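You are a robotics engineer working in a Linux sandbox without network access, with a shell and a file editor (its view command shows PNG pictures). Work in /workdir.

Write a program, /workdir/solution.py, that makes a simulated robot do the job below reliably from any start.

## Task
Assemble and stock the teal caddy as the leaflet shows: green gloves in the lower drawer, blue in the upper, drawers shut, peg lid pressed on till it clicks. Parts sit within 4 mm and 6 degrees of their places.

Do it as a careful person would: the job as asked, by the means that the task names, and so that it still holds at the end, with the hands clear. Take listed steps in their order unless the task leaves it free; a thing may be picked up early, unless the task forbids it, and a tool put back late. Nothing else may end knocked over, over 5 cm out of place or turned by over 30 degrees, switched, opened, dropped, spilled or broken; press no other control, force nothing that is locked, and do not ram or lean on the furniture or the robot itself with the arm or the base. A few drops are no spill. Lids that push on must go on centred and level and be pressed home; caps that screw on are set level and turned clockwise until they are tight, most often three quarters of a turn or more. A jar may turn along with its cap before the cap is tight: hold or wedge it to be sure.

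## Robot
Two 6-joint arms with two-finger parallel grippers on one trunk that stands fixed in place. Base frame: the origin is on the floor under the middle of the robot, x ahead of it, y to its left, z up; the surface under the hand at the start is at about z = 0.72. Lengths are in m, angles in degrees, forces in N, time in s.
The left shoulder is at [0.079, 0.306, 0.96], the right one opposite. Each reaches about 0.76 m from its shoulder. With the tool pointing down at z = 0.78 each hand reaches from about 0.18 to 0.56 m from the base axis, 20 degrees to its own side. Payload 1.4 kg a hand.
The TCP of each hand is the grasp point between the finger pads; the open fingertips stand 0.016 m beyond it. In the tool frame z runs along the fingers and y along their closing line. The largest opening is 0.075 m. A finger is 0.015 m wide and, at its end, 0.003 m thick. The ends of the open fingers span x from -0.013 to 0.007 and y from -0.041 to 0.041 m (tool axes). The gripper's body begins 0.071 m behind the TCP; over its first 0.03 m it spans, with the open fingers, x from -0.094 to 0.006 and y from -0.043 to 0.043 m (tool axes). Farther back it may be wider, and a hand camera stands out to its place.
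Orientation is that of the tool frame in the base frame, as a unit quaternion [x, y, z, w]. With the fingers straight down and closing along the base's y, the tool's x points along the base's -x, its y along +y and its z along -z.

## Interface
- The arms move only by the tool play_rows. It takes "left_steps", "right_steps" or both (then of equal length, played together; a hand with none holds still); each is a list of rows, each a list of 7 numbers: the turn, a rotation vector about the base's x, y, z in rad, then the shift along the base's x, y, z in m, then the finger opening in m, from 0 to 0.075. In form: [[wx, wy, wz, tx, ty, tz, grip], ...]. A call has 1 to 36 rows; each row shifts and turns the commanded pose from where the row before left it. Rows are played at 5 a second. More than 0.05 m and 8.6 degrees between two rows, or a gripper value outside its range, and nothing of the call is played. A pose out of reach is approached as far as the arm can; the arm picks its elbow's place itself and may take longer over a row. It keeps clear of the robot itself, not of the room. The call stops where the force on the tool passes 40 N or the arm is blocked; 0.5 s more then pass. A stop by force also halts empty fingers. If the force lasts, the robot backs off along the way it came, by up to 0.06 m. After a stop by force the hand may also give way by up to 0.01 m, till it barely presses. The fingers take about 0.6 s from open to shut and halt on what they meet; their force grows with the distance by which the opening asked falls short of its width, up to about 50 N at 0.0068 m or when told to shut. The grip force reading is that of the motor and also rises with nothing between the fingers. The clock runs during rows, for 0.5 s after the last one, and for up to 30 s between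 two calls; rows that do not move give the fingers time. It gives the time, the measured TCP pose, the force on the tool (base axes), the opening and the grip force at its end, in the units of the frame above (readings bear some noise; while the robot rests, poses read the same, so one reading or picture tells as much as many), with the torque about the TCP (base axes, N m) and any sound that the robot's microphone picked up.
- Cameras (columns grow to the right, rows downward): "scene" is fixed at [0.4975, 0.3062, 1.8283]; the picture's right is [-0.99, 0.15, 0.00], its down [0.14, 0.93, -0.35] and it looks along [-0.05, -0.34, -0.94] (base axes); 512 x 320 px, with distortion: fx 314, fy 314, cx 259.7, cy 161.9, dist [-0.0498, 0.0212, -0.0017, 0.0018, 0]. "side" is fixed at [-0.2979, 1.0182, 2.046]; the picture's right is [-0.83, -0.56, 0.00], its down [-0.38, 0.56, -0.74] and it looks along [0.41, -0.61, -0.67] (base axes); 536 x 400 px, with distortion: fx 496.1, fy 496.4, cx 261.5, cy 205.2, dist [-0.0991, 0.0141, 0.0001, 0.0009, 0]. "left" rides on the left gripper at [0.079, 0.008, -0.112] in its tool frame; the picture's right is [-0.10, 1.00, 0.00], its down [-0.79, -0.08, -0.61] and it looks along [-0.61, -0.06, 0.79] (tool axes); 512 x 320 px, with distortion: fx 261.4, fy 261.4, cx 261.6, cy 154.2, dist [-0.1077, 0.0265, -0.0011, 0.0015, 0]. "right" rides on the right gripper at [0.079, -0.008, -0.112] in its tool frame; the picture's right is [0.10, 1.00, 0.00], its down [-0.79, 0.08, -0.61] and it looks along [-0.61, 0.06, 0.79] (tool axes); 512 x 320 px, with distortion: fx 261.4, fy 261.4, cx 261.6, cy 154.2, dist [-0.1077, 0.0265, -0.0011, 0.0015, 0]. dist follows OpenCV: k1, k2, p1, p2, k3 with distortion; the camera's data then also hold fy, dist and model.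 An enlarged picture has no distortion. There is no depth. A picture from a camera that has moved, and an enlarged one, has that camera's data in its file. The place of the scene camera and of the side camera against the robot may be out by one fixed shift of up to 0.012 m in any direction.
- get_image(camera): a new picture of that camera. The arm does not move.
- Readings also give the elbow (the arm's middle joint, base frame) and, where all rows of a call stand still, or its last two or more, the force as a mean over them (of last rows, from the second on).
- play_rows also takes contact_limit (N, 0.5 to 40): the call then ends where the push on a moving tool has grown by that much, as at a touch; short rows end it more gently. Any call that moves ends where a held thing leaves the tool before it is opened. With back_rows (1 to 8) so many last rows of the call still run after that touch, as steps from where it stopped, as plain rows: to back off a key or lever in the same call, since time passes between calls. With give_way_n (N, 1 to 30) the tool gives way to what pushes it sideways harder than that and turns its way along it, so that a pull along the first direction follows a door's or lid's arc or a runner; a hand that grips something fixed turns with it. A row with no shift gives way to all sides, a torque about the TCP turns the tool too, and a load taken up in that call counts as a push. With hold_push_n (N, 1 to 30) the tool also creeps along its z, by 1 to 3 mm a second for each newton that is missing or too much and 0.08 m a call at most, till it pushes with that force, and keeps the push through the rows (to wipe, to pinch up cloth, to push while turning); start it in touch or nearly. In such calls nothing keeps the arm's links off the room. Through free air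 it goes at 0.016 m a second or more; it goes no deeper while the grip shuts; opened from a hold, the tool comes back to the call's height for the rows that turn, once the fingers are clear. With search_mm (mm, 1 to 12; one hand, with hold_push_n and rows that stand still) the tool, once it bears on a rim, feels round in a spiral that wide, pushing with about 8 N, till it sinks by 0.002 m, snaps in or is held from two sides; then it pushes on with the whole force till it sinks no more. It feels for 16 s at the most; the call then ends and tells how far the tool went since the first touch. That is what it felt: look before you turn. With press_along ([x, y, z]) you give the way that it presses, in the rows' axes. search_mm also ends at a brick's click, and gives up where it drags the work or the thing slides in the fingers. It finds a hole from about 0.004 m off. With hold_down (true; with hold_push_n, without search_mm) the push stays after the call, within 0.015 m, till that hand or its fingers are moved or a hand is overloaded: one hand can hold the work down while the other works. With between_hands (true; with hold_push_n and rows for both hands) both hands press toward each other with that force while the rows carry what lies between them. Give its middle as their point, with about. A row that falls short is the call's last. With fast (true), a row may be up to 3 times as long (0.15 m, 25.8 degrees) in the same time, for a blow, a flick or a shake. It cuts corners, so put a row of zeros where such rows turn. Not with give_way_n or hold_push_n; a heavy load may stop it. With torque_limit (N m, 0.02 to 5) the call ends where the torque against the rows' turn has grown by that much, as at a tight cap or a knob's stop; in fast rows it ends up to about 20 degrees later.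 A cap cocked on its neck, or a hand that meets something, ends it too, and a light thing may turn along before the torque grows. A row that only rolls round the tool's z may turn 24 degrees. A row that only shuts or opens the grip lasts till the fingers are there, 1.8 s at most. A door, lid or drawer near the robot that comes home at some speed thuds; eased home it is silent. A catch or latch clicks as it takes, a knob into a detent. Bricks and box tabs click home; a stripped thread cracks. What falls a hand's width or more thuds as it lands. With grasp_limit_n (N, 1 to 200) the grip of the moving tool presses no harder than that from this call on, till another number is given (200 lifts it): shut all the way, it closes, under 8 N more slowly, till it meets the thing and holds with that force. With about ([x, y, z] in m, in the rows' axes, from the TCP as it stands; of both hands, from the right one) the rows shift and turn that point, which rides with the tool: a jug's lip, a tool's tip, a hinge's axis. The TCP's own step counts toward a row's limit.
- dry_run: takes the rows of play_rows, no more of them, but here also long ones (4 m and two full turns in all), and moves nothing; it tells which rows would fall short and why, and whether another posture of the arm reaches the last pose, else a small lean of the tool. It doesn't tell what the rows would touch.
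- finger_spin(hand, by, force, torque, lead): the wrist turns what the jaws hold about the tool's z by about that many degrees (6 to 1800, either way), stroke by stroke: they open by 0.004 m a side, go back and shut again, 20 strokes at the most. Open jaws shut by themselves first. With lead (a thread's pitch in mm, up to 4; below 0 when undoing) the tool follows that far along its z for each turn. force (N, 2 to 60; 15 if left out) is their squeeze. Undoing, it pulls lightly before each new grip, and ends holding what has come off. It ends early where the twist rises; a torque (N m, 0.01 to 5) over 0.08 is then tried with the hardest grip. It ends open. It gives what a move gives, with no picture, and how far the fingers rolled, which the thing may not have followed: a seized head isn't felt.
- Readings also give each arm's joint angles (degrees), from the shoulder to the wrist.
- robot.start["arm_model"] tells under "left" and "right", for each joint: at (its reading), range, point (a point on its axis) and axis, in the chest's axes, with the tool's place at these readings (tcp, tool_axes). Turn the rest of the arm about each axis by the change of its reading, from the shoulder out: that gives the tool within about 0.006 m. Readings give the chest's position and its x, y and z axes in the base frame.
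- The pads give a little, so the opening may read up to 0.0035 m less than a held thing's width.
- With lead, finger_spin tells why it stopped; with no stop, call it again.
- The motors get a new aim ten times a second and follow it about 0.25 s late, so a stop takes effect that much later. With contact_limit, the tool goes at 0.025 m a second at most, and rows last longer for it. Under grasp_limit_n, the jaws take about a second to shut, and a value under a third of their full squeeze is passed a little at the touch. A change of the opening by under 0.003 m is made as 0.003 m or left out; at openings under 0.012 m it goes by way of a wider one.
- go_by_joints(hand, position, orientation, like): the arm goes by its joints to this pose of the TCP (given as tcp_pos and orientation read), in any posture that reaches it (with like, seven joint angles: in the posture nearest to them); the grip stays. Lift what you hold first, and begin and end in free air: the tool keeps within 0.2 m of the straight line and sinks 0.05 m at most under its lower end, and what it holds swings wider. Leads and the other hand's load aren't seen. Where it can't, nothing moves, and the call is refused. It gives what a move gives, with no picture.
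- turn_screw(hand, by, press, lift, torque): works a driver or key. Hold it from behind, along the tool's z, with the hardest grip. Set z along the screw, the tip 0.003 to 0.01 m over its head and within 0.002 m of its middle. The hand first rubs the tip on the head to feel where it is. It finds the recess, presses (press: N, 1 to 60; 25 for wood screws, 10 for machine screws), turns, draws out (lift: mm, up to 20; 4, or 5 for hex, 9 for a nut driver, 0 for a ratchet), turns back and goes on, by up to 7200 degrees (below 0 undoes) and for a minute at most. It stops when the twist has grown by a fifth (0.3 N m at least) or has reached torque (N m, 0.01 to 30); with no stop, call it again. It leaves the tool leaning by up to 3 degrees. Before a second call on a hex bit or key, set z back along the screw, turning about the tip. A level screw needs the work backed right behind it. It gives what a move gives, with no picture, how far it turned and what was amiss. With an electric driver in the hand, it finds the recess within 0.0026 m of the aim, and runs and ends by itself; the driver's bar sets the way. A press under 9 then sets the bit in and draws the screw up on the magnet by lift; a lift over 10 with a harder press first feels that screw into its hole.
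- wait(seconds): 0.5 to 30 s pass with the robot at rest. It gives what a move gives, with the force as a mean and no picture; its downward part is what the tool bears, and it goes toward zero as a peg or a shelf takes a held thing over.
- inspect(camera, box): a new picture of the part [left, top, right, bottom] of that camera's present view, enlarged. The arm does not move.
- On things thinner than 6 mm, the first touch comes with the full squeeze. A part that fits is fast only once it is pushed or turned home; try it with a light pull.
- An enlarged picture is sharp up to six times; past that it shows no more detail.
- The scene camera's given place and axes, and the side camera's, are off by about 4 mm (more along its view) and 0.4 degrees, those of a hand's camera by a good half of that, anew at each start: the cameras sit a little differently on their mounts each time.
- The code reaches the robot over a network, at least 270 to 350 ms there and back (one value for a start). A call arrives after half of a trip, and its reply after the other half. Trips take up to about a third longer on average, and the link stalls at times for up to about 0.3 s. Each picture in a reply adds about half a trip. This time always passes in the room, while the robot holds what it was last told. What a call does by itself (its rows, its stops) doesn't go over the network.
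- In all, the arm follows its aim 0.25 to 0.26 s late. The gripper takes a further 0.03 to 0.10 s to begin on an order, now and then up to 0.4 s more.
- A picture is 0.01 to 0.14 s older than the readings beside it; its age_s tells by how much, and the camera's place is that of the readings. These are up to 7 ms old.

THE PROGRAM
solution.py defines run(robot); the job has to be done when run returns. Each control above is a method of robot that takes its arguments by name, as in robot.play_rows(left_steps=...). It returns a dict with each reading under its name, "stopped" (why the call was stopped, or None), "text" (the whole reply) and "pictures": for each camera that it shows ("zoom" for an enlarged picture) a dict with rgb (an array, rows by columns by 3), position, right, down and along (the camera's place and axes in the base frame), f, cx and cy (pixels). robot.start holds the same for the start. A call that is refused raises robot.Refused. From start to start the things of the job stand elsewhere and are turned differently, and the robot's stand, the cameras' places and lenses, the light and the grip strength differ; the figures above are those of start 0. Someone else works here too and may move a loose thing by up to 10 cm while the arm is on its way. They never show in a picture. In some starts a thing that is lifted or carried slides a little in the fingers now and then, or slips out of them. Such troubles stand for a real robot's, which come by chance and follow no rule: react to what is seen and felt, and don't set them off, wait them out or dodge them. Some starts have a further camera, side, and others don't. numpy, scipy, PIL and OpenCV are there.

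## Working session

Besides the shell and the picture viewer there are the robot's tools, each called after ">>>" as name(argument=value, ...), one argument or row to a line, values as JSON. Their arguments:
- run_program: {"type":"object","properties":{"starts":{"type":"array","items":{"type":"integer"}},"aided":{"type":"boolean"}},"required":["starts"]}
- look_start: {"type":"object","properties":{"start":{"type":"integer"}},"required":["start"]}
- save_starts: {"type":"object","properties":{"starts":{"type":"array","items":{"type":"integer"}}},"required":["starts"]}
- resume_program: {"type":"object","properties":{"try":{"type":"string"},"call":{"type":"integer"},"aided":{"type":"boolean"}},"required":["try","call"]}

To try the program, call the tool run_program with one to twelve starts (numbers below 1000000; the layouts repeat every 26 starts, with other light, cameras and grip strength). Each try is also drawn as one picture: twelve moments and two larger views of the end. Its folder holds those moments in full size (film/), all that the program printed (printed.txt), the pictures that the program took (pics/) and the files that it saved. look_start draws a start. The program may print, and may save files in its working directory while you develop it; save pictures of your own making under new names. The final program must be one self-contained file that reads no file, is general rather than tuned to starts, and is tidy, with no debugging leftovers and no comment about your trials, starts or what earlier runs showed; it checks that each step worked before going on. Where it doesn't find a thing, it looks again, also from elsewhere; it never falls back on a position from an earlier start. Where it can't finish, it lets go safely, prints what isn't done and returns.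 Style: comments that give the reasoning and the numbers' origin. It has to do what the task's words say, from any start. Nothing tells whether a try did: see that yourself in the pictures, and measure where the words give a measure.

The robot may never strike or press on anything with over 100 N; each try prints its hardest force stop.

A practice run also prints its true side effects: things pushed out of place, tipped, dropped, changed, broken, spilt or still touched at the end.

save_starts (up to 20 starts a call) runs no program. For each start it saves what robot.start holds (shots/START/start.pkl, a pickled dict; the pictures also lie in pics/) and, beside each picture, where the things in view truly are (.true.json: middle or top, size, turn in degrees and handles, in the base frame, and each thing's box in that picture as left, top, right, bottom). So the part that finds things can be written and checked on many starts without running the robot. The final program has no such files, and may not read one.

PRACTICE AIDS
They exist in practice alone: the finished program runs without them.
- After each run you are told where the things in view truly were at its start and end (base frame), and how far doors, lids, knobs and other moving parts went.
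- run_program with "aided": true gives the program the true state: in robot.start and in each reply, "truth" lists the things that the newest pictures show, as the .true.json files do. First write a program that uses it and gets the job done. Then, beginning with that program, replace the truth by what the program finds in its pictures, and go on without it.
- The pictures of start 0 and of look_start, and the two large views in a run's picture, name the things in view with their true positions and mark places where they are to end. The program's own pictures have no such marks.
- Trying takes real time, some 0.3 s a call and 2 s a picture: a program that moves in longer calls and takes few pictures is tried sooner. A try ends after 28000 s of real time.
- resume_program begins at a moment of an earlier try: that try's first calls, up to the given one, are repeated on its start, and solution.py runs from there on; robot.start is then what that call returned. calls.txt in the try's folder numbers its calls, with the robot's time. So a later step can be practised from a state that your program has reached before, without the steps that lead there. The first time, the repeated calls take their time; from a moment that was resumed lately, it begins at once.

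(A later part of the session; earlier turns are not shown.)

```bash
cd /workdir && cat src/belief.py
```

```text
# ---------------------------------------------------------------- what is believed about places

def spreads(mm, degrees):
    """Standard deviations of a twist, from those along and about the three axes."""
    return np.r_[np.broadcast_to(mm, 3) / 1000.0, np.radians(np.broadcast_to(degrees, 3))]


class Node:
    """A frame that hangs on a parent frame, or on the base. Its error is a twist in its own axes."""

    def __init__(self, local, parent=None, solids=(), blur=0.0005):
        self.local, self.parent, self.solids, self.blur = local, parent, list(solids), blur
        self.slot = None

    def world(self):
        return self.local if self.parent is None else self.parent.world() @ self.local

    def corners(self):
        return np.vstack([s.corners for s in self.solids])

    def state(self):
        return self.local, self.parent

    def restore(self, state):
        self.local, self.parent = state

    def nudge(self, change):
        self.local = nudged(self.local, change)

    def slopes(self):
        return adjoint(self.world())


class Belief:
    """The nodes with the joint covariance of their errors: an iterated Kalman filter whose measurements are edges."""

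    def __init__(self):
        self.nodes, self.P, self.bar = [], np.zeros((0, 0)), BAR

    def add(self, node, spread):
        node.slot = slice(len(self.P), len(self.P) + len(spread))
        self.nodes.append(node)
        self.P = np.pad(self.P, (0, len(spread)))
        self.loosen(node, spread)
        return node

    def loosen(self, node, spread, frame=None):
        """Adds doubt about a node, along its own axes or those of a frame given in them."""
        root = np.diag(spread) if frame is None else adjoint(frame) * spread
        self.P[node.slot, node.slot] += root @ root.T

    def put(self, node, local, parent, spread, frame=None):
        """Sets a node's place anew, whatever was believed of it before."""
        node.local, node.parent = local, parent
        self.P[node.slot], self.P[:, node.slot] = 0, 0
        self.loosen(node, spread, frame)

    def slopes(self, node):
        """The twist of the node about the base's origin for each error in the belief."""
        A = np.zeros((6, len(self.P)))
        while node is not None:
            A[:, node.slot] = node.slopes()
            node = node.parent
        return A

    def rehang(self, node, parent):
        """Gives a node another parent and leaves it where it is."""
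        T = node.world()
        F = np.eye(len(self.P))
        F[node.slot] = adjoint(inv(T)) @ (self.slopes(node) - self.slopes(parent))
        node.local, node.parent = (T if parent is None else inv(parent.world()) @ T), parent
        self.P = F @ self.P @ F.T

    def nudge(self, change):
        for node in self.nodes:
            if np.abs(change[node.slot]).max() > 1e-6:
                node.nudge(change[node.slot])

    def save(self):
        return [node.state() for node in self.nodes], self.P.copy()

    def restore(self, saved):
        for node, state in zip(self.nodes, saved[0]):
            node.restore(state)
        self.P = saved[1].copy()

    def outlines(self, pictures, things, scene):
        return [o for o in (Outline(p, t, scene) for p in pictures for t in things if p.shows(t)) if len(o.points) >= 4]

    def relative(self, outline):
        return self.slopes(outline.thing) - self.slopes(outline.picture.node)

    def doubts(self, outlines):
        """The belief's six main errors for these outlines, one spread each, and how many pixels each moves them."""
        root = np.linalg.cholesky(self.P)
        J = np.vstack([o.slopes() @ self.relative(o) for o in outlines]) @ root
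        squares, ways = np.linalg.eigh(J.T @ J)
        # An edge shows only the part of a shift that runs across it: half of it, in the mean of squares.
        return ways.T[:-7:-1] @ root.T, np.sqrt(2 * np.abs(squares[:-7:-1]) / len(J)) + 1e-3

    def guesses(self, outlines, ways, sizes):
        """Draws many mixes of these errors, and gives a few different ones with which the outlines lie best on edges."""
        rng = np.random.default_rng(0)
        twists = {o: ways @ self.relative(o).T for o in outlines}
        probes = [(o, i) for o in outlines for i in np.flatnonzero(o.clear)]
        probes = [probes[k] for k in rng.permutation(len(probes))[:160]]
        mixes = 1.4 * rng.normal(size=(8000, len(sizes)))
        for slack in 3, 2, 1:
            score = -0.4 * (mixes ** 2).sum(1)
            for k, (o, i) in enumerate(probes):
                X = apply(o.thing.world(), o.points[i])
                uv = o.picture.project(X + mixes @ (twists[o][:, :3] + np.cross(twists[o][:, 3:], X)))
                score += o.picture.edge_marks(uv, o.step[i], o.normal[i], slack)
                if k in (39, 79, len(probes) - 1):
                    kept = np.argsort(-score)[:len(score) // 3]
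                    mixes, score = mixes[kept], score[kept]
            peaks = []
            while len(mixes) and len(peaks) < 4 * slack:
                peaks.append(mixes[0])
                mixes = mixes[np.linalg.norm((mixes - mixes[0]) * sizes, axis=1) > 5]
            mixes = np.repeat(peaks, 200, 0) + rng.normal(size=(200 * len(peaks), len(sizes))) * np.minimum(slack / sizes, 0.7)
        return np.array(peaks) @ ways

    def fit(self, pictures, things, scene, reaches, start=None):
        """Moves the nodes till the things' edges lie on those in the pictures; tells each thing's hits."""
        prior = np.linalg.inv(self.P)
        total = np.zeros(len(prior)) if start is None else start.copy()
        self.nudge(total)
        for reach in reaches:
            outlines = self.outlines(pictures, things, scene)
            links = [self.relative(o) for o in outlines]
            for o in outlines:
                o.measure(reach)
            for spread in reach * np.array([0.8, 0.55, 0.4, 0.35]):
                H, b = prior.copy(), -prior @ total
                for o, A in zip(outlines, links):
                    gap, weight = o.match(spread)
                    J = o.slopes()
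                    weighed = J.T * weight / (max(1.2, spread) ** 2 + o.shared)
                    H += A.T @ (weighed @ J) @ A
                    b += A.T @ (weighed @ gap)
                change = np.linalg.solve(H, b)
                self.nudge(change)
                total += change
        self.P = np.linalg.inv(H)
        self.P = (self.P + self.P.T) / 2
        return {t: np.concatenate([[]] + [o.hits() for o in outlines if o.thing is t]) for t in things}

    def register(self, pictures, things, scene):
        """Fits things as widely as the doubt about them calls for. A poor fit leaves the belief as it was."""
        outlines = self.outlines(pictures, things, scene)
        if not outlines:
            return {}
        things = list(dict.fromkeys(o.thing for o in outlines))
        ways, sizes = self.doubts(outlines)
        saved = self.save()
        best = self.fit(pictures, things, scene, [r for r in (10, 5) if r < 4 * np.linalg.norm(sizes)] + [3]), self.save()
        # From more than a few pixels off a fit may settle on the wrong edges.
        if sizes[0] > 3 and support(*best[0].values()) < 0.75:
            self.restore(saved)
            for start in self.guesses(outlines, ways, sizes):
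                hits = self.fit(pictures, things, scene, (6, 4, 3), start)
                if support(*hits.values()) > support(*best[0].values()) + 0.02:
                    best = hits, self.save()
                self.restore(saved)
        self.restore(best[1] if support(*best[0].values()) > self.bar else saved)
        return best[0]

    def reconsider(self, hits, doubts, pictures, things, scene):
        """Where things that show fit poorly, tries again with these further doubts, and keeps a clear gain."""
        before = np.concatenate([[]] + [hits.get(t, []) for t in things])
        if len(before) >= TELLING and support(before) < FAIR:
            saved = self.save()
            for doubt in doubts:
                self.loosen(*doubt)
            again = self.register(pictures, things, scene)
            note('  reconsider', getattr(things[0], 'kind', '') if len(things) == 1 else 'arms', support(before), support(*again.values()))  #dev
            if support(*again.values()) > max(support(before) + 0.12, SURE):
                hits.update(again)
            else:
                self.restore(saved)


# Right fits find 0.6 to 0.9 of their edge points, wrong ones mostly under 0.4.
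BAR, SEEN, FAIR, SURE = 0.4, 0.45, 0.52, 0.58
# With fewer edge points than this in view, a thing counts as hidden.
TELLING = 20


def support(*hits):
    """The share of expected edge points that were found; a handful of points proves little."""
    return float(sum(np.sum(h) for h in hits) / (sum(len(h) for h in hits) + 4))


def candidates(picture, thing, scene, places, stances):
    """Tries a thing at all these places (4 mm apart) in all these stances; gives the likeliest poses, best first."""
    camera = inv(picture.node.world())
    places = places[picture.inside(picture.project(places), 0)]
    if not len(places):
        return []
    middle = places[np.linalg.norm(places - places.mean(0), axis=1).argmin()]
    slack = int(np.clip(round(0.001 * picture.f[0] / apply(camera, middle)[2]), 1, 3))
    found = []
    for stance in stances:
        model = Node(pose(None, middle) @ stance, None, thing.solids)
        o = Outline(picture, model, [Node(t.local, model, t.solids) if t.parent is thing else t for t in scene], 4.0)
        probes = np.random.default_rng(0).permutation(np.flatnonzero(o.clear))[:60]
        if len(probes) < 8:
            continue
        left, score = apply(camera, places), np.zeros(len(places))
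        for k, i in enumerate(probes):
            uv = picture.lens(left + camera[:3, :3] @ apply(stance, o.points[i]))
            score += picture.edge_marks(uv, o.step[i], o.normal[i], slack)
            if k in (7, 19):
                best = np.argsort(-score)[:max(len(score) // 6, 50)]
                left, score = left[best], score[best]
        found += [(score[i] / len(probes), pose(None, apply(inv(camera), left[i])) @ stance)
                  for i in np.argsort(-score)[:12]]
    chosen = []
    for score, T in sorted(found, key=lambda pair: -pair[0]):
        if score > 0.3 and all(apart(T, other)[0] > 25 or apart(T, other)[1] > 25 for other in chosen):
            chosen.append(T)
            if len(chosen) == 5:
                break
    return chosen


class Sighting:
    """A drawing of a thing and what is in it near pose T, slid over an enlarged picture to where it fits best.

    From afar the white parts' edges run together; whole drawings still tell lid, drawer and divider apart.
    """

    def __init__(self, picture, thing, T, scene):
        self.picture, self.thing = picture, thing
        models = [Node(T, None, thing.solids)] + [Node(T @ t.local, None, t.solids) for t in scene if t.parent is thing]
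        eye, corners = picture.node.world()[:3, 3], apply(T, thing.corners())
        uv = picture.project(corners)
        low, size = uv.min(0).astype(int) - 8, np.ptp(uv, axis=0).astype(int) + 16
        rays = picture.rays(low + np.dstack(np.meshgrid(*map(np.arange, size))).reshape(-1, 2))
        depth, colour, normal, which = cast(eye, rays, models + [t for t in scene if thing not in (t, t.parent)])
        # Floors next to a wall lie in its soft shadow.
        colour[eye[2] + depth * rays[:, 2] < TRAY_Z + 0.009] *= 0.66
        self.mask = cv2.dilate(((0 <= which) & (which < len(models))).astype(np.uint8).reshape(size[::-1]), np.ones((7, 7)))
        self.drawing = detail(cv2.GaussianBlur(shade(colour, normal).reshape(*size[::-1], 3), (0, 0), 1.1)) * self.mask[..., None]
        middle = low + (size - 1) / 2
        fits = cv2.matchTemplate(self.window(middle, 12), self.drawing, cv2.TM_CCORR)
        self.middle = middle + cv2.minMaxLoc(fits)[3] - 12
        a, b = (ray * (corners[:, 2].max() - eye[2]) / ray[2] for ray in picture.rays(np.array([middle, self.middle])))
        self.pose = pose(None, b - a) @ T
        self.weigh()

    def window(self, middle, margin):
        size = tuple(n + 2 * margin for n in self.mask.shape[::-1])
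        cut = lambda image: cv2.getRectSubPix(np.ascontiguousarray(image), size, tuple(middle))
        return np.dstack([cut(self.picture.detail[..., k]) for k in range(3)])

    def weigh(self):
        """How much of the picture's detail the drawing explains, and how alike the two are (1 at the most)."""
        a, b = self.drawing.ravel(), (self.window(self.middle, 0) * self.mask[..., None]).ravel()
        self.strength, self.likeness = a @ b / math.sqrt(a @ a + 1e-6), 2 * (a @ b) / (a @ a + b @ b + 1e-6)
        return self.strength

    def claim(self):
        """What belongs to a known thing is no evidence for another."""
        corner = self.middle - (np.array(self.mask.shape[::-1]) - 1) / 2
        free = 1 - cv2.warpAffine(self.mask, np.c_[np.eye(2), corner], tuple(self.picture.size.tolist()))
        self.picture.detail *= free[..., None]
        self.picture.unclaimed *= free
```

```bash
cd /workdir && cat src/arm.py src/plan.py
```

```text
# ---------------------------------------------------------------- an arm

class Joints(Node):
    """The arm from its foot to its tool. Its errors: each joint's zero, and how far each yields under its load."""

    def __init__(self, chain, foot):
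        super().__init__(np.eye(4), foot)
        self.chain, self.home, self.error = chain, foot.local.copy(), np.zeros(12)
        self.read(chain.at)

    def load(self, q):
        """Gravity's torque on the joints (N m) for rough link masses; only its pattern over postures matters."""
        T, P, A = self.chain.links(q)
        places = np.array([P[1], (P[1] + P[2]) / 2, (P[2] + P[3]) / 2, P[3], P[5], apply(T, [-0.04, 0, -0.11])])
        weights = np.outer([0, 1.3, 1.0, 0.45, 0.35, 0.7], [0, 0, -9.81])
        return np.array([np.cross(places[i:] - P[i], weights[i:]).sum(0) @ A[i] for i in range(6)])

    def read(self, q):
        self.q, self.torque = q, self.load(q)
        self.restore(self.error)

    def state(self):
        return self.error

    def restore(self, state):
        self.error = state
        T, self.points, self.axes = self.chain.links(self.q + self.offsets(self.torque))
        self.local = inv(self.home) @ T

    def offsets(self, torque):
        return self.error[:6] + self.error[6:] * torque

    def nudge(self, change):
        self.restore(self.error + change)

    def slopes(self):
        J = adjoint(self.parent.world() @ inv(self.home)) @ np.c_[np.cross(self.points, self.axes), self.axes].T
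        return np.c_[J, J * self.torque]


def between(A, B, share):
    return pose(rot(share * rotvec(B[:3, :3] @ A[:3, :3].T)) @ A[:3, :3], A[:3, 3] + share * (B[:3, 3] - A[:3, 3]))


def line(A, B, pace):
    """Poses from A (left out) to B, at most pace mm apart; a degree counts as 4 mm, about the hand's length."""
    mm, degrees = apart(A, B)
    n = max(1, math.ceil(max(mm, 4 * degrees) / pace))
    return [between(A, B, (k + 1) / n) for k in range(n)]


def gap_between(a, b):
    """The least distance between two sets of balls."""
    return (np.linalg.norm(a[:, None, :3] - b[:, :3], axis=2) - a[:, None, 3] - b[:, 3]).min()


class Arm:
    """Moves one hand to true poses, through what is believed about its errors."""

    # Half the dead zone that friction gives each joint, from the lag between command and reading.
    PLAY = np.radians([0.12, 0.22, 0.22, 0.2, 0.2, 0.12])
    # In free air a joint rests up to this far from its command; more than that means that the hand touches something.
    LAG = math.radians(1.5)
    # What the joints' errors leave unexplained; it changes with the posture.
    DRIFT = spreads(1.0, 0.2)
    # The motors' torque for each radian that a joint is held back (N m), from force readings against a fixed thing.
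    STIFFNESS = np.array([80, 80, 80, 10, 10, 10])
    # The force is reckoned from the motors' torque, which tells nothing along an arm that is nearly straight.
    STRAIGHTEST = math.radians(14)
    # Each joint's zero may be some degrees off, and its sag some tenths of a degree for each N m.
    DOUBT = np.radians([2.5] * 6 + [0.01, 0.1, 0.3, 0.5, 0.5, 0.01])
    OPEN = 0.075

    def __init__(self, robot, belief, hand):
        self.robot, self.belief, self.hand, self.side = robot, belief, hand, 1 if hand == 'left' else -1
        start = robot.start
        self.chain = Chain(start['arm_model'][hand], pose(np.array(start['chest axes']).T, start['chest position']))
        self.mount = inv(self.chain.tool) @ camera_pose(start['pictures'][hand])
        self.foot = belief.add(Node(pose(None, self.chain.point[0])), spreads(5, 0.4))
        self.joints = belief.add(Joints(self.chain, self.foot), self.DOUBT)
        self.tool = belief.add(Node(np.eye(4), self.joints, hand_shape(self.OPEN), 0.0007), self.DRIFT)
        self.camera = belief.add(Node(self.mount, self.tool), spreads(2.5, 0.25))
        self.view = Picture(start['pictures'][hand], self.camera)
        self.back = wrist_shape(1000 * self.mount[1, 3])
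        self.command, self.aim = self.chain.tool, self.chain.at
        self.way, self.bias = np.zeros(6), np.zeros(6)
        self.opening = self.grip = self.OPEN
        self.source = self.width = None
        self.parked, self.adrift, self.heard = False, False, ''
        self.skins = {}

    @property
    def held(self):
        return next((node for node in self.belief.nodes if node.parent is self.tool and node is not self.camera), None)

    def skin(self, opening):
        """Points all over the hand at this opening."""
        key = round(opening, 3)
        if key not in self.skins:
            self.skins[key] = np.vstack([skin(hand_shape(key)[1:] + self.back[1:], 0.005),
                                         skin(hand_shape(key)[:1] + self.back[:1], 0.012)])
        return self.skins[key]

    def balls(self, T):
        """Balls (middle and radius) round the arm with the tool at T, sized by where dry_run lets the two arms meet."""
        _, P, A = self.chain.links(self.chain.inverse(T)[0][0])
        # The forearm starts 63 mm above the elbow's axis.
        knee = P[2] + 0.063 * np.cross(P[3] - P[2], A[2]) / np.linalg.norm(P[3] - P[2])
        hand = np.array([(-43, 0, -163, 40), (-43, 0, -115, 40), (-43, 0, -55, 35), (0, 0, -5, 25), (85, 0, -120, 15),
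                         *itertools.product((-83, 3), (-56, 56), [-62], [12])]) / 1000
        return np.vstack([np.linspace((*knee, 0.068), (*P[3], 0.056), 7), (*P[2], 0.06), (*P[4], 0.046),
                          np.c_[apply(T, hand[:, :3]), hand[:, 3]]])

    def note(self, T):
        """Takes in a reading of the tool's pose."""
        q = self.chain.inverse(T)[0][0]
        moved = np.linalg.norm(q - self.joints.q)
        self.joints.read(q)
        if moved > 0.003:
            kept, slot = math.exp(-moved / 0.6), self.tool.slot
            self.tool.local = between(np.eye(4), self.tool.local, kept)
            self.belief.P[slot] *= kept
            self.belief.P[:, slot] *= kept
            self.belief.loosen(self.tool, np.hypot(self.DRIFT * math.sqrt(1 - kept ** 2), spreads(0.25, 0.04)))

    def picture(self, points=None):
        """The camera's whole view, or the part round these points enlarged."""
        if points is None:
            data = self.robot.get_image(camera=self.hand)['pictures'][self.hand]
        else:
            data = self.robot.inspect(camera=self.hand, box=self.view.box_round(points))['pictures']['zoom']
        self.note(camera_pose(data) @ inv(self.mount))
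        return Picture(data, self.camera)

    def solve(self, poses, exact=True):
        """The joint readings at which the tool truly has these poses, and how much farther the elbow could stretch there."""
        least = self.STRAIGHTEST + max(self.joints.offsets(self.joints.torque)[2], 0)
        q, bend = self.chain.inverse(self.joints.home @ inv(self.foot.local) @ np.array(poses) @ inv(self.tool.local), least)
        torques = np.array([self.joints.load(each) for each in q]) if exact else self.joints.torque
        return q - self.joints.offsets(torques), bend - least

    def ease(self, poses):
        """0 where a pose is barely reached, 1 where elbow, joint ranges and trunk leave plenty of room."""
        q, spare = self.solve(poses, False)
        margin = np.minimum(q - self.chain.range[:, 0], self.chain.range[:, 1] - q).min(1)
        # The robot keeps the hand's camera clear of its shoulders and the beam under them; these limits are dry_run's.
        x, _, z = self.chain.carry(q, self.mount[:3, 3]).T
        ahead = x - np.interp(z, (0.9, 0.95, 1.0, 1.05), (0.197, 0.16, 0.16, 0.05))
        return np.min([np.degrees(spare) / 28, (np.degrees(margin) - 2) / 12, ahead / 0.015], 0, initial=1)

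    def follow(self, angles, learn=LAG):
        """Plays rows that lead the joints through these readings, and learns up to so much of the lag that is left."""
        rows = []
        for q in np.clip(angles, *(self.chain.range + (0.015, -0.015)).T):
            self.way = np.clip(self.way + 2 * (q - self.aim) / self.PLAY, -1, 1)
            self.aim = q
            goal = self.chain.forward(q + self.bias + self.PLAY * self.way)
            for T in line(self.command, goal, 34):
                rows.append([*rotvec(T[:3, :3] @ self.command[:3, :3].T), *(T[:3, 3] - self.command[:3, 3]), self.grip])
                self.command = T
        for first in range(0, len(rows), 36):
            amiss = self.play(rows[first:first + 36])
            if amiss:
                return amiss
        if learn:
            if self.adrift:
                self.command, self.adrift = self.chain.forward(self.joints.q + self.PLAY * self.way), False
            else:
                self.bias = np.clip(self.bias + 0.8 * np.clip(self.aim - self.joints.q, -0.02, 0.02), -learn, learn)
            self.aim = self.joints.q
        return None

    def take(self, reply):
        """Takes in a reply's readings, and gives the pose among them."""
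        reading = pose(Rotation.from_quat(reply[self.hand + '_orientation']).as_matrix(), reply[self.hand + '_tcp_pos'])
        self.note(reading)
        self.heard += reply.get('heard') or ''
        self.opening = reply[self.hand + '_opening']
        self.tool.solids = hand_shape(self.opening)
        tell(self, reply)  #dev
        return reading

    def play(self, rows, **options):
        """Tells why the rows were stopped or fell short, if they did."""
        try:
            reply = self.robot.play_rows(**{self.hand + '_steps': np.array(rows, float).tolist()}, **options)
            amiss = reply['stopped'] or next((reply[key] for key in reply if 'out of reach' in key), None)
            self.take(reply)
        except self.robot.Refused as refusal:
            amiss = str(refusal)
        if amiss:
            # The robot goes on from a pose that it measured under load. Only the next move in free air shows which.
            self.command, self.adrift = self.take(self.robot.wait(seconds=1)), True
            self.aim, self.way, self.bias = self.joints.q, np.zeros(6), np.zeros(6)
        return amiss

    def move(self, *goals, pace=10, learn=LAG):
        """Straight from goal to goal, pace mm a row."""
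        poses, self.parked = [self.tool.world()], False
        for goal in goals:
            poses += line(poses[-1], goal, pace)
        return self.follow(self.solve(poses[1:])[0], learn)

    def settle(self, goal, within, tries=3, learn=LAG):
        """Moves till the tool is within so many mm of the goal, as far as friction lets it."""
        for _ in range(tries):
            mm, degrees = apart(self.tool.world(), goal)
            if max(mm, 2 * degrees) < within or self.move(goal, pace=4, learn=learn):
                break

    def haul(self, goal):
        """Moves a load that drags. The lag that it causes is learnt, and forgotten at the end to leave no strain."""
        bias = self.bias
        self.settle(goal, 2.0, 4, 4 * self.LAG)
        self.bias = bias
        self.follow([self.joints.q], 0)

    def press(self, force):
        """Pushes on what the tool touches with this force (N, base axes), and eases off again.

        The wrist is eight times softer than the elbow, so a straight command would push sideways as well.
        """
        q = self.joints.q
        T, points, axes = self.chain.links(q)
        lag = np.cross(axes, T[:3, 3] - points) @ force / self.STIFFNESS
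        self.follow([q + share * lag for share in np.sin(np.linspace(0, math.pi, 21)[1:]) ** 2], 0)

    def set_grip(self, opening, **options):
        self.grip = float(np.clip(opening, 0, self.OPEN))
        self.play([[0] * 6 + [self.grip]] * 2, **options)

    def is_holding(self):
        """The pads give, so the opening reads up to 3.5 mm less than a held part is wide."""
        return max(self.width - 0.0045, 0.001) < self.opening < self.width + 0.003

    def release(self):
        """Openings under 12 mm are only reached by way of a wider one."""
        self.set_grip(max(self.width + 0.007, 0.013))


# ---------------------------------------------------------------- room for the hand, and choice of grasp

class Relief:
    """The height of everything on the tray in 1 mm cells, also grown by several gaps.

    A pose that clears it can be reached and left straight from above.
    """

    GAPS = (0, 2, 4, 7, 14)

    def __init__(self, things, tray):
        self.origin, self.shape = tray.world()[:2, 3] - (0.45, 0.65), (900, 1300)
        self.height = np.full(self.shape, TRAY_Z, np.float32)
        for T, solids in [(tray.world(), SHAPES['beyond'])] + [(t.world(), t.solids) for t in things]:
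            for s in solids:
                self.add(T, s)
        self.grown = {}

    def add(self, T, solid):
        V = apply(T, solid.corners)
        cells = np.clip(np.round((V[:, :2] - self.origin) * 1000), 0, np.array(self.shape) - 1).astype(np.int32)
        low = cells.min(0)
        mask = np.zeros(cells.max(0) - low + 1, np.uint8)
        cv2.fillConvexPoly(mask, cv2.convexHull(np.ascontiguousarray((cells - low)[:, ::-1])), 1)
        ij = np.argwhere(mask) + low
        N = solid.normals @ T[:3, :3].T
        offsets, up = solid.offsets + N @ T[:3, 3], N[:, 2] > 0.3
        z = ((offsets[up] - (ij / 1000 + self.origin) @ N[up, :2].T) / N[up, 2]).min(1, initial=V[:, 2].max())
        self.height[tuple(ij.T)] = np.maximum(self.height[tuple(ij.T)], z)

    def rise(self, poses, points, gap):
        """How far each pose of these points has to rise to keep this gap (mm); below 0 where it has more."""
        if gap not in self.grown:
            disc = cv2.getStructuringElement(cv2.MORPH_ELLIPSE, (2 * gap + 1,) * 2)
            self.grown[gap] = cv2.dilate(self.height, disc) + np.float32(gap / 1000)
        poses, points, rises = np.array(poses, np.float32), points.astype(np.float32), [np.zeros(0)]
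        for first in range(0, len(poses), 100):
            T = poses[first:first + 100]
            X = T[:, :3, :3] @ points.T + T[:, :3, 3:]
            i, j = (np.clip(((X[:, k] - np.float32(self.origin[k])) * 1000 + 0.5).astype(np.int32), 0, self.shape[k] - 1)
                    for k in (0, 1))
            rises.append((self.grown[gap][i, j] - X[:, 2]).max(1))
        return np.concatenate(rises)

    def room(self, poses, points):
        """A mark for the gap that each pose keeps: below 0 where it collides, 1 from 7 mm on."""
        marks, left = np.full(len(poses), -1.0), np.arange(len(poses))
        for gap, mark in zip(self.GAPS, (0.1, 0.55, 0.9, 1.0)):
            left = left[self.rise(poses[left], points, gap) < 0]
            marks[left] = mark
        return marks


def pinches(width, azimuths, tilts, places, cost=lambda *place: 0.0):
    """Grasps of an upright part: the tool's pose in the part's frame, the width (m) and a cost.

    The places are the TCP's (forward, up) in mm. A steep tool sees more, so lean costs a little.
    """
    return [(turn(z=azimuth) @ shift(x, 0, z) @ aim(0, tilt), width / 1000, tilt / 400 + cost(x, z))
            for x, z in places for azimuth in azimuths for tilt in tilts]


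def wall_pinches(width, walls, places, height, cost=0.0):
    """Grasps of the walls that run along x at these y."""
    return [(shift(0, y, 0) @ G, *rest) for y in walls
            for G, *rest in pinches(width, [0], TILTS, [(x, height) for x in places], lambda x, z: cost + abs(x) / 300)]


ALL_ROUND, EITHER_END, TILTS = range(0, 360, 10), (0, 180), range(10, 61, 5)
GRASPS = dict(
    long=pinches(4, [0], TILTS, [(x, 55) for x in range(-55, 1, 5)], lambda x, z: abs(x) / 500),
    short=pinches(4, [0], TILTS, [(x, 42) for x in range(-25, 6, 10)], lambda x, z: abs(x + 5) / 300),
    drawer=pinches(9.4, [0], TILTS, itertools.product((-90, -92, -94, -96), (26, 29, 32)), lambda x, z: (z - x) / 100)
    + wall_pinches(2.5, (-46, 46), (-50, -20, 10, 40), 36, 1.5),
    green=pinches(55, EITHER_END, TILTS, itertools.product(range(-45, 46, 10), (18, 22)), lambda x, z: (z + abs(x + 45)) / 500),
    lid=pinches(22, ALL_ROUND, TILTS, [(0, 33)]),
    tape=pinches(49, ALL_ROUND, TILTS, [(0, 19)]),
    red=pinches(56, EITHER_END, TILTS, itertools.product((-11, -3, 8), (68, 74)), lambda x, z: z / 200 + abs(x + 3) / 50)
    + pinches(36, (90, 270), TILTS, [(-15, 72), (0, 72), (15, 72)], lambda x, z: 0.6),
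    pink=pinches(22, ALL_ROUND, TILTS, [(0, 106)]),
    brown=pinches(19, ALL_ROUND, TILTS, [(0, 74)]),
    yellow=pinches(39, ALL_ROUND, TILTS, [(0, 74)]),
    purple=pinches(34, ALL_ROUND, TILTS, [(0, 68)]),
    caddy=wall_pinches(3, [26.5], range(-60, 1, 15), 96))
GRASPS['blue'] = GRASPS['green']


def openings(width):
    """The fingers come down with 9 mm to spare on either side, or with 4 mm where a neighbour stands close."""
    return min(width + 0.018, Arm.OPEN), width + 0.008


NO_PLAN = -9.0


def worth(*marks):
    """The worst mark decides; the others break ties."""
    return np.min(marks, 0) + 0.1 * np.sum(marks, 0)


class Choice:
    """The grasps by which one arm can pick a part up where it is now, or the one by which it holds it."""

    def __init__(self, arm, part, relief):
        self.arm = arm
        if part is arm.held:
            self.grasps, self.widths, self.costs, self.eases, self.rooms = inv(part.local)[None], [arm.width], [0], [1], [1]
            return
        G, widths, costs = (np.array(column) for column in zip(*GRASPS[part.kind]))
        picks = part.world() @ G
        marks = np.minimum(arm.ease(picks), arm.ease(shift(0, 0, 60) @ picks))
        rooms = np.full(len(G), -1.0)
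        for width in set(widths):
            for opening, most in zip(openings(width), (1, 0.3)):
                i = np.flatnonzero((marks > 0) & (widths == width) & (rooms < 0.3))
                rooms[i] = np.maximum(rooms[i], np.minimum(relief.room(picks[i], arm.skin(opening)), most))
        good = rooms > 0
        self.grasps, self.widths, self.costs = G[good], widths[good], costs[good] - costs.min()
        self.eases, self.rooms = marks[good], rooms[good]

    def placings(self, ways):
        """For each way (poses that the part goes through) and each grasp: the tool's poses, and the ease of the worst."""
        tools = np.array(ways)[:, None] @ self.grasps[None, :, None]
        return tools, self.arm.ease(tools).reshape(tools.shape[:3]).min(2)

    def best(self, ways, costs, relief):
        """The best pair of way and grasp, as (worth, way's index, grasp, width)."""
        best = (NO_PLAN, None, None, None)
        if not len(self.grasps) or not len(ways):
            return best
        tools, eases = self.placings(ways)
        costs = np.add.outer(costs, self.costs)
        hoped = worth(*np.broadcast_arrays(eases, self.eases, self.rooms, 1.0)) - costs
        for k in np.argsort(-hoped, None)[:3000]:
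            i, j = np.unravel_index(k, hoped.shape)
            if hoped[i, j] <= best[0]:
                break
            room = relief.room(tools[i, j], self.arm.skin(self.widths[j] + 0.005)).min()
            value = worth(eases[i, j], self.eases[j], self.rooms[j], room) - costs[i, j]
            if min(room, eases[i, j]) > 0 and value > best[0]:
                best = (value, i, self.grasps[j], self.widths[j])
        return best
```

```bash
cd /workdir && cat src/bench.py
```

```text
# ---------------------------------------------------------------- finding things and handling them

class Trouble(Exception):
    """Something did not go as planned; another attempt may mend it."""


class Thing(Node):
    def __init__(self, kind):
        super().__init__(np.eye(4), None, SHAPES[kind], 0.003 if kind == 'tray' else 0.0005)
        self.kind, self.holder = kind, None
        self.low, self.high = self.corners().min(0), self.corners().max(0)
        self.round = YAWS.get(kind) == [0]

    def slack(self, mm=30, degrees=20):
        """Doubt about a thing: one on the tray stays level and at its height, and a round one has no turn to tell."""
        rise, tilt = (0.15, 0.07) if self.parent is None else (mm, degrees)
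        return spreads([mm, mm, rise], [tilt, tilt, 0.01 if self.round else degrees])

    def skin(self):
        return skin(self.solids, 0.004)

    def is_held(self):
        return not (self.parent is None or isinstance(self.parent, Thing))


def mosaic(tiles):
    """One picture from enlarged parts of the same view."""
    f = tiles[0]['f']
    spans = [(np.array([[0, 0], t['rgb'].shape[1::-1]]) - (t['cx'], t['cy'])) * f / t['f'] for t in tiles]
    low, high = np.min(spans, (0, 1)), np.max(spans, (0, 1))
    rgb = np.zeros(np.r_[(high - low)[::-1], 3].astype(int), np.uint8)
    for tile, span in zip(tiles, spans):
        M = np.c_[np.eye(2) * f / tile['f'], span[0] - low]
        cv2.warpAffine(np.asarray(tile['rgb'], np.uint8), M, rgb.shape[1::-1], rgb, cv2.INTER_LINEAR, cv2.BORDER_TRANSPARENT)
    return dict(rgb=rgb, f=f, cx=-low[0], cy=-low[1])


def grid(T, x, y, step=4):
    """Places up to x and y mm from the middle of T."""
    return apply(T, np.array(np.meshgrid(np.arange(-x, x, step), np.arange(-y, y, step), [0])).reshape(3, -1).T / 1000)


def on_tray(T):
    return pose(None, (*T[:2, 3], TRAY_Z)) @ turn(z=heading(T))


# What lies on the tray, coloured and large things first, with the turns (degrees) in which each looks different.
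YAWS = dict(caddy=range(0, 360, 4), green=range(-90, 90, 9), blue=range(-90, 90, 9), red=range(-90, 90, 10),
            tape=[0], pink=[0], yellow=[0], purple=[0], brown=[0],
            drawer=range(-90, 90, 6), lid=range(-90, 90, 6), long=range(-88, 90, 4), short=range(-90, 90, 9))
COUNTS, PLATES = dict(drawer=2, short=3), ('long', 'short')
# Right sightings are 0.6 to 0.9 alike. Many an edge resembles a divider seen from above, so these have to be closer.
ALIKE, CLOSER = 0.48, 0.22
# The arms keep this far apart, for the steering that isn't planned; a stop by the robot widens it.
BERTH = 0.03


class Bench:
    """The tray with what stands on it, and the two arms that work there."""

    def __init__(self, robot):
        self.robot, self.belief = robot, Belief()
        self.overhead = self.belief.add(Node(camera_pose(robot.start['pictures']['scene'])), spreads(8, 0.4))
        self.arms = [Arm(robot, self.belief, hand) for hand in ('left', 'right')]
        self.tray = self.new('tray')
        self.tray.local = pose(None, (0.55, 0, TRAY_Z))
        self.things, self.missing = [], [self.new(kind) for kind in YAWS for _ in range(COUNTS.get(kind, 1))]
        self.caddy = self.missing[0]
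        self.watcher, self.berth = None, BERTH

    def new(self, kind):
        thing = Thing(kind)
        return self.belief.add(thing, thing.slack())

    def scene(self):
        return [self.tray] + self.things + [arm.tool for arm in self.arms]

    def standing(self):
        return [t for t in self.things if not t.is_held()]

    def loose(self):
        """What stands on the tray itself."""
        return [t for t in self.things if t.parent is None and t.kind in YAWS]

    def relief(self, *without):
        return Relief([self.tray] + [t for t in self.standing() if t not in without and t.parent not in without], self.tray)

    # ---- looking from above

    def sightings(self, picture, thing):
        """Where on the free part of the tray a thing might stand, each turned to fit best."""
        places, stances = self.vacant(grid(self.tray.world(), 185, 385)), [turn(z=yaw) for yaw in YAWS[thing.kind]]
        poses = candidates(picture, thing, [self.tray] + [t for t in self.things if t.parent is thing], places, stances)
        found = []
        # Only its small handle tells a drawer's front from its back.
        for T in poses + [T @ turn(z=180) for T in poses if thing.kind == 'drawer']:
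            best = Sighting(picture, thing, T, self.scene())
            for degrees in (3, -3, 1.2, -1.2) * (not thing.round):
                while best.likeness > ALIKE / 2:
                    other = Sighting(picture, thing, turned(best.pose, degrees), self.scene())
                    if other.strength <= best.strength:
                        break
                    best = other
            found.append(best)
        return found

    def adopt(self, thing, T):
        """The camera's error is nearly the same for a thing and for the tray under it."""
        self.belief.put(thing, inv(self.tray.world()) @ T, self.tray, thing.slack(3, 1.5))
        self.belief.rehang(thing, None)
        self.missing.remove(thing)
        self.things.append(thing)
        if thing.kind in PLATES and thing.holder is None:
            holder = thing.holder = self.new(thing.kind + '_holder')
            self.belief.put(holder, np.eye(4), thing, spreads([1, 0.3, 0.1], 0.3))
            self.belief.rehang(holder, None)
            self.things.append(holder)

    def vacant(self, places):
        """Those of the places on which nothing stands."""
        for t in self.loose():
            X = apply(inv(t.world()), places)
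            places = places[~((X > t.low - 0.008) & (X < t.high + 0.008))[:, :2].all(1)]
        return places

    def find_tray(self):
        self.use()
        for _ in range(3):
            self.view = Picture(self.robot.get_image(camera='scene')['pictures']['scene'], self.overhead)
            saved, fits = self.belief.save(), []
            for T in candidates(self.view, self.tray, [], grid(pose(None, (0.55, 0, TRAY_Z)), 200, 300), [turn(z=yaw) for yaw in range(-30, 31, 2)]):
                self.belief.put(self.tray, T, None, self.tray.slack())
                fits.append((support(self.belief.fit([self.view], [self.tray], self.scene(), (6, 4, 3))[self.tray]), self.belief.save()))
                self.belief.restore(saved)
            score, state = max(fits, key=lambda fit: fit[0], default=(0, None))
            if score > SEEN:
                return self.belief.restore(state)
        raise Trouble('the parts tray is not seen')

    def overview(self):
        """The tray from the scene camera, in tiles enlarged three times: about a pixel a millimetre."""
        self.use()
        uv = self.view.project(apply(self.tray.world(), list(itertools.product((-0.2, 0.2), (-0.4, 0.4), (0, 0.1)))))
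        low, high, size = np.maximum(uv.min(0), 0), np.minimum(uv.max(0), self.view.size), self.view.size // 3
        corners = [np.linspace(min(a, b - s), b - s, math.ceil((b - a) / (0.93 * s))) for a, b, s in zip(low, high, size)]
        boxes = [np.r_[corner, corner + size].astype(int).tolist() for corner in itertools.product(*corners)]
        picture = Picture(mosaic([self.robot.inspect(camera='scene', box=b)['pictures']['zoom'] for b in boxes]), self.overhead)
        picture.detail = detail(picture.rgb)
        return picture

    def lose(self, thing):
        self.belief.rehang(thing, None)
        self.things.remove(thing)
        self.missing.append(thing)

    def survey(self, least=ALIKE):
        """Checks that everything is where it is believed to be, and searches the tray for what is not."""
        picture = self.overview()
        self.belief.register([picture], [self.tray], self.scene())
        for sighting in [Sighting(picture, thing, thing.world(), self.scene()) for thing in self.loose()]:
            if sighting.likeness > least + CLOSER * (sighting.thing is not self.caddy) and apart(sighting.pose, sighting.thing.world())[0] < 7:
                sighting.claim()
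            else:
                note('lost', sighting.thing.kind, sighting.likeness, apart(sighting.pose, sighting.thing.world())[0])  #dev
                self.lose(sighting.thing)
        # A drawer's wall looks like a divider, so large things come first, and the sighting that explains the most.
        for kinds in set(YAWS) - set(PLATES), YAWS, YAWS:
            found = [s for thing in {t.kind: t for t in self.missing if t.kind in kinds}.values() for s in self.sightings(picture, thing)]
            while found:
                best = max(found, key=Sighting.weigh)
                found.remove(best)
                thing = next((t for t in self.missing if t.kind == best.thing.kind), None)
                if thing and best.likeness > least + CLOSER * (thing.kind in PLATES) and len(self.vacant(best.pose[None, :3, 3])):
                    self.adopt(thing, best.pose)
                    best.claim()
                    note('found', thing.kind, best.likeness, thing.world()[:2, 3] * 1000, heading(best.pose))  #dev
                elif best.likeness > 0.25:  #dev
                    note('left', best.thing.kind, best.likeness, best.strength)  #dev
        show(self, picture, 'survey')  #dev

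    # ---- looking with a hand's camera

    def glance(self, arm, *wanted):
        """Fits the fingers, then what stands, then what is held. The wanted things may have moved a little."""
        belief, arms, pictures, scene, held = self.belief, [arm], [arm.picture()], self.scene(), arm.held
        hits = belief.register(pictures, [arm.tool], scene)
        if self.watcher not in (None, arm) and wanted and wanted[0].parent:
            part = wanted[0]
            arms.append(self.watcher)
            pictures.append(self.watcher.picture(apply(part.world(), list(itertools.product(
                *zip(part.low - (0.03, 0.03, 0.05), part.high + (0.03, 0.03, 0.015)))))))
        free = [t for t in wanted if t is not held]
        for thing in free:
            belief.loosen(thing, thing.slack(1.5, 1))
        hits.update(belief.register(pictures, self.standing(), scene))
        for thing in free:
            belief.reconsider(hits, [(thing, thing.slack(8, 5))], pictures, [thing], scene)
        belief.reconsider(hits, [(a.joints, a.DOUBT / 2) for a in arms], pictures, self.standing(), scene)
        if held and (len(pictures) > 1 or held.kind not in PLATES):
            # The pads fix a held thing across their faces; along them it may have slid or swung.
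            belief.loosen(held, spreads([3, 0.1, 3], [0.1, 5, 0.1]), inv(held.local))
            hits.update(belief.register(pictures, [held], scene))
            belief.reconsider(hits, [(held, spreads([8, 0.5, 8], [1, 10, 1]), inv(held.local))], pictures, [held], scene)
        show(self, pictures, arm.hand, hits)  #dev
        return hits

    def look(self, arm, *wanted):
        """A glance that raises Trouble if a wanted thing isn't where it should show, or another is clearly gone."""
        for thing, hits in self.glance(arm, *wanted).items():
            # What is held is also felt, and a bystander is fitted less closely, so these get by with less.
            allowance = 0.15 if thing is arm.held else 0 if thing in wanted else 0.2 if thing in self.loose() else 1
            if len(hits) >= TELLING * (1 if thing in wanted else 2) and support(hits) < self.belief.bar - allowance:
                raise Trouble(f'the {thing.kind} is not where it was')

    def views(self, arm, part, T, hiding=(), mark=lambda view, way: 1):
        """Poses of the hand from which its camera shows the part at pose T, best first, and the function that rates them."""
        scene = [Node(T, None, part.solids), *hiding] + [t for t in self.standing() if t is not part]
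        points = apply(T, np.random.default_rng(0).permutation(part.skin())[:100])

        def merit(view):
            eye = apply(view, arm.mount[:3, 3])
            distances = np.linalg.norm(points - eye, axis=1)
            rays = (points - eye) / distances[:, None]
            return min(np.mean(cast(eye, rays, scene)[3] == 0), mark(view, rays.mean(0))) - 0.5 * (distances.mean() - 0.34)

        # At a tilt of 68 degrees less its elevation the camera has the part in view below the fingers.
        views = np.array([pose(None, points.mean(0)) @ turn(z=azimuth) @ turn(y=elevation) @ shift(-distance, 0, 0) @ turn(y=-elevation)
                          @ aim(0, 68 - elevation) @ pose(None, -arm.mount[:3, 3]) for azimuth in range(-90, 91, 10)
                          for elevation in (24, 30, 36, 44, 52, 62) for distance in (340, 400, 460, 530)])
        views = views[arm.ease(views) > 0.3]
        return sorted(views[self.relief().rise(views, self.body(arm), 14) < -0.02], key=merit, reverse=True), merit

    def watch(self, worker, part, T, tools):
        """A hand's camera can't tell a held part's depth, so the other hand is set to see it from the side, near pose T.

        It keeps off the worker's way through these poses of its tool.
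        """
        arm = self.arms[worker is self.arms[0]]
        way = [T for a, b in zip([worker.tool.world()] + tools, tools[:2]) for T in self.route(worker, a, b)[::4]]
        balls = np.vstack([worker.balls(tool) for tool in way + tools])

        def mark(view, way):
            # A view 30 degrees off the worker's own is good enough.
            return 2 * abs(way @ tools[-1][:3, 1]) if gap_between(arm.balls(view), balls) > self.berth else -1

        views, merit = self.views(arm, part, T, [Node(tools[-1], None, hand_shape(0.01) + worker.back)], mark)
        if not views or merit(views[0]) < 0.05:
            note('NO WATCHER')  #dev
            return self.use(worker)
        if self.watcher is not arm or merit(arm.tool.world()) < merit(views[0]) - 0.15:
            self.use(arm)
            self.travel(arm, views[0])
            self.look(arm)
        self.watcher = arm
        note('watch', merit(arm.tool.world()), merit(views[0]), arm.tool.world()[:3, 3] * 1000)  #dev

    def calibrate(self, arm):
        """A few looks at the tray from well above it teach the belief the arm's errors."""
        self.use(arm)
        for x, y, z, azimuth, tilt in (-110, 180, 230, 0, 5), (-90, 130, 200, -35, 20), (-60, 200, 190, 20, 30), (-110, 90, 190, 0, 12):
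            spot = pose(None, self.tray.world()[:3, 3]) @ shift(x, arm.side * y, z)
            views = [shift(-back, 0, 0) @ spot @ aim(arm.side * azimuth, tilt + back / 4) for back in range(0, 121, 20)]
            with contextlib.suppress(Trouble):
                self.travel(arm, views[np.argmax(np.minimum(arm.ease(views), 0.7))])
            self.look(arm)

    # ---- moving

    def use(self, *arms):
        """Arms that aren't needed wait beside the trunk, out of the way and out of the scene camera's view."""
        for arm in self.arms:
            if arm not in arms and not arm.parked:
                self.travel(arm, pose(None, (0.2, arm.side * 0.45, 0.96)) @ aim(arm.side * 45, 10))
                arm.parked, self.watcher = True, None

    def body(self, arm):
        """Points all over the hand and what it holds, in the tool's frame."""
        points = arm.skin(max(arm.grip, arm.opening))
        return np.vstack([points, apply(arm.held.local, arm.held.skin())]) if arm.held else points

    def route(self, arm, start, goal):
        """Poses that pass over everything, along the arc that the joints describe or, where that is better, inside it."""
        relief, body = self.relief(), self.body(arm)
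        a, b = arm.chain.inverse([start, goal])[0]
        shares = np.linspace(0, 1, 3 + int(np.abs(b - a).max() / 0.03))
        arc = [start] + [arm.chain.forward(a + (b - a) * s) for s in shares[1:-1]] + [goal]
        routes = []
        for gap, inward in itertools.product((14, 7), (0, 25, 50, 90)):
            poses = [shift(-inward * math.sin(math.pi * s), 0, 0) @ T for s, T in zip(shares, arc)]
            rises = np.maximum(relief.rise(poses, body, gap) + 0.008, 0)
            rises = np.max([rises, np.r_[rises[1:], 0], np.r_[0, rises[:-1]]], 0)
            rises = np.minimum(np.maximum.accumulate(rises), np.maximum.accumulate(rises[::-1])[::-1])
            poses = [shift(0, 0, 1000 * rise) @ T for rise, T in zip(rises, poses)]
            # The smaller gap is only for where the arm can't rise high enough for the larger one.
            routes.append((rises.max() + inward / 4000 + 0.15 * (gap < 14) + 2 * max(0.05 - arm.ease(poses).min(), 0), poses))
        return min(routes, key=lambda route: route[0])[1]

    def travel(self, arm, goal):
        """Up, across and down."""
        if arm.adrift:
            arm.move(shift(0, 0, 25) @ arm.tool.world(), pace=6)
        start = arm.tool.world()
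        poses = self.route(arm, start, goal)
        note('  route top', 1000 * max(T[2, 3] for T in poses), 'ease', arm.ease(poses).min())  #dev
        # Each corner is named twice, so that the lagging arm doesn't cut it.
        up, down = line(start, poses[0], 14), line(poses[-1], goal, 12)
        self.go(arm, *up, *poses[:-1:3], poses[-1], poses[-1], *down, pace=34)

    def go(self, arm, *goals, **options):
        if max(apart(arm.tool.world(), T)[0] for T in goals) > 0.3 or len(goals) > 1:
            stopped = arm.move(*goals, **options)
            if stopped:
                self.berth += 0.02 * ('other arm' in stopped)
                raise Trouble(f'the {arm.hand} arm was stopped: {stopped}')

    def seize(self, arm, part, grasp, width):
        """Comes down on a part in steps, looking at each, and shuts the fingers on it."""
        relief = self.relief()
        arm.grip = max(openings(width), key=lambda opening: min(relief.room(part.world() @ grasp[None], arm.skin(opening))[0], 0.3))
        self.travel(arm, shift(0, 0, 45) @ part.world() @ grasp)
        self.look(arm, part)
        arm.settle(shift(0, 0, 40) @ part.world() @ grasp, 10)
        self.go(arm, shift(0, 0, 22) @ part.world() @ grasp, pace=7)
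        self.look(arm, part)
        arm.settle(shift(0, 0, 20) @ part.world() @ grasp, 6)
        self.go(arm, part.world() @ grasp, pace=5)
        arm.settle(part.world() @ grasp, 1.8)
        arm.set_grip(0, grasp_limit_n=SQUEEZE.get(part.kind, 200))
        arm.width = width
        if not arm.is_holding():
            raise Trouble(f'the fingers shut to {1000 * arm.opening:.1f} mm on the {part.kind}')

    def pick(self, arm, part, grasp, width):
        self.seize(arm, part, grasp, width)
        arm.source = part.world()
        # The pads centre and square the part; along their faces it lies as the hand happened to meet it.
        slack = twist_between(part.world() @ grasp, arm.tool.world()) * (1, 0, 1, 0, 1, 0)
        self.belief.put(part, inv(nudged(grasp, slack)), arm.tool, spreads([2, 0.3, 2], [0.5, 2, 0.5]), grasp)

    def let_go(self, arm, parent):
        part = arm.held
        self.belief.rehang(part, parent)
        self.belief.loosen(part, spreads(1.5, 1.5))
        arm.release()

    def set_down(self, arm, place):
        part = arm.held
        self.use(arm)
        self.travel(arm, shift(0, 0, 25) @ place @ inv(part.local))
        self.glance(arm, part)
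        self.go(arm, place @ inv(part.local), pace=3, learn=0)
        self.let_go(arm, None)
        self.belief.put(part, on_tray(part.world()), None, part.slack(4, 3))
        self.go(arm, shift(0, 0, 35) @ arm.tool.world(), pace=6)

    def slide(self, place):
        """Pulls the caddy over the tray by its middle wall. It is turned at that end of the way where it is to stand askew."""
        caddy = self.caddy
        square, askew = sorted((caddy.world(), place), key=lambda T: abs(heading(T)))
        legs = [pose(square[:3, :3], askew[:3, 3]), place]
        _, _, grasp, width, arm = max(((*Choice(arm, caddy, self.relief()).best([legs], [0], self.relief(caddy)), arm)
                                       for arm in self.arms if not arm.held), key=lambda option: option[0])
        if grasp is None:
            raise Trouble('neither arm can slide the caddy')
        note('slide', arm.hand, caddy.world()[:2, 3] * 1000, heading(caddy.world()), 'to', place[:2, 3] * 1000, heading(place), 'at', grasp[0, 3] * 1000, 'tilt', math.degrees(math.acos(-grasp[2, 2])))  #dev
        self.use(arm)
        self.seize(arm, caddy, grasp, width)
        for leg in legs:
            for _ in range(3):
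                mm, degrees = apart(caddy.world(), leg)
                if mm < 3.5 and degrees < 1.2:
                    break
                hold = inv(caddy.world()) @ arm.tool.world()
                arm.haul(leg @ hold)
                moved = arm.tool.world() @ inv(hold)
                self.belief.put(caddy, on_tray(moved), None, caddy.slack(4, 2))
                self.look(arm, caddy)
                note('  caddy', tw(leg, caddy.world()), 'guess', tw(caddy.world(), moved), true_of('caddy'))  #dev
        arm.release()
        self.go(arm, shift(0, 0, 35) @ arm.tool.world(), pace=6)
        self.look(arm, caddy)
        note('slid', tw(place, caddy.world()), true_of('caddy'))  #dev


# Things that may give in a grip are held with this many newtons; all others with the full squeeze.
SQUEEZE = dict(green=20, blue=20, red=20, purple=20, yellow=25, tape=25, pink=30, brown=30)
```

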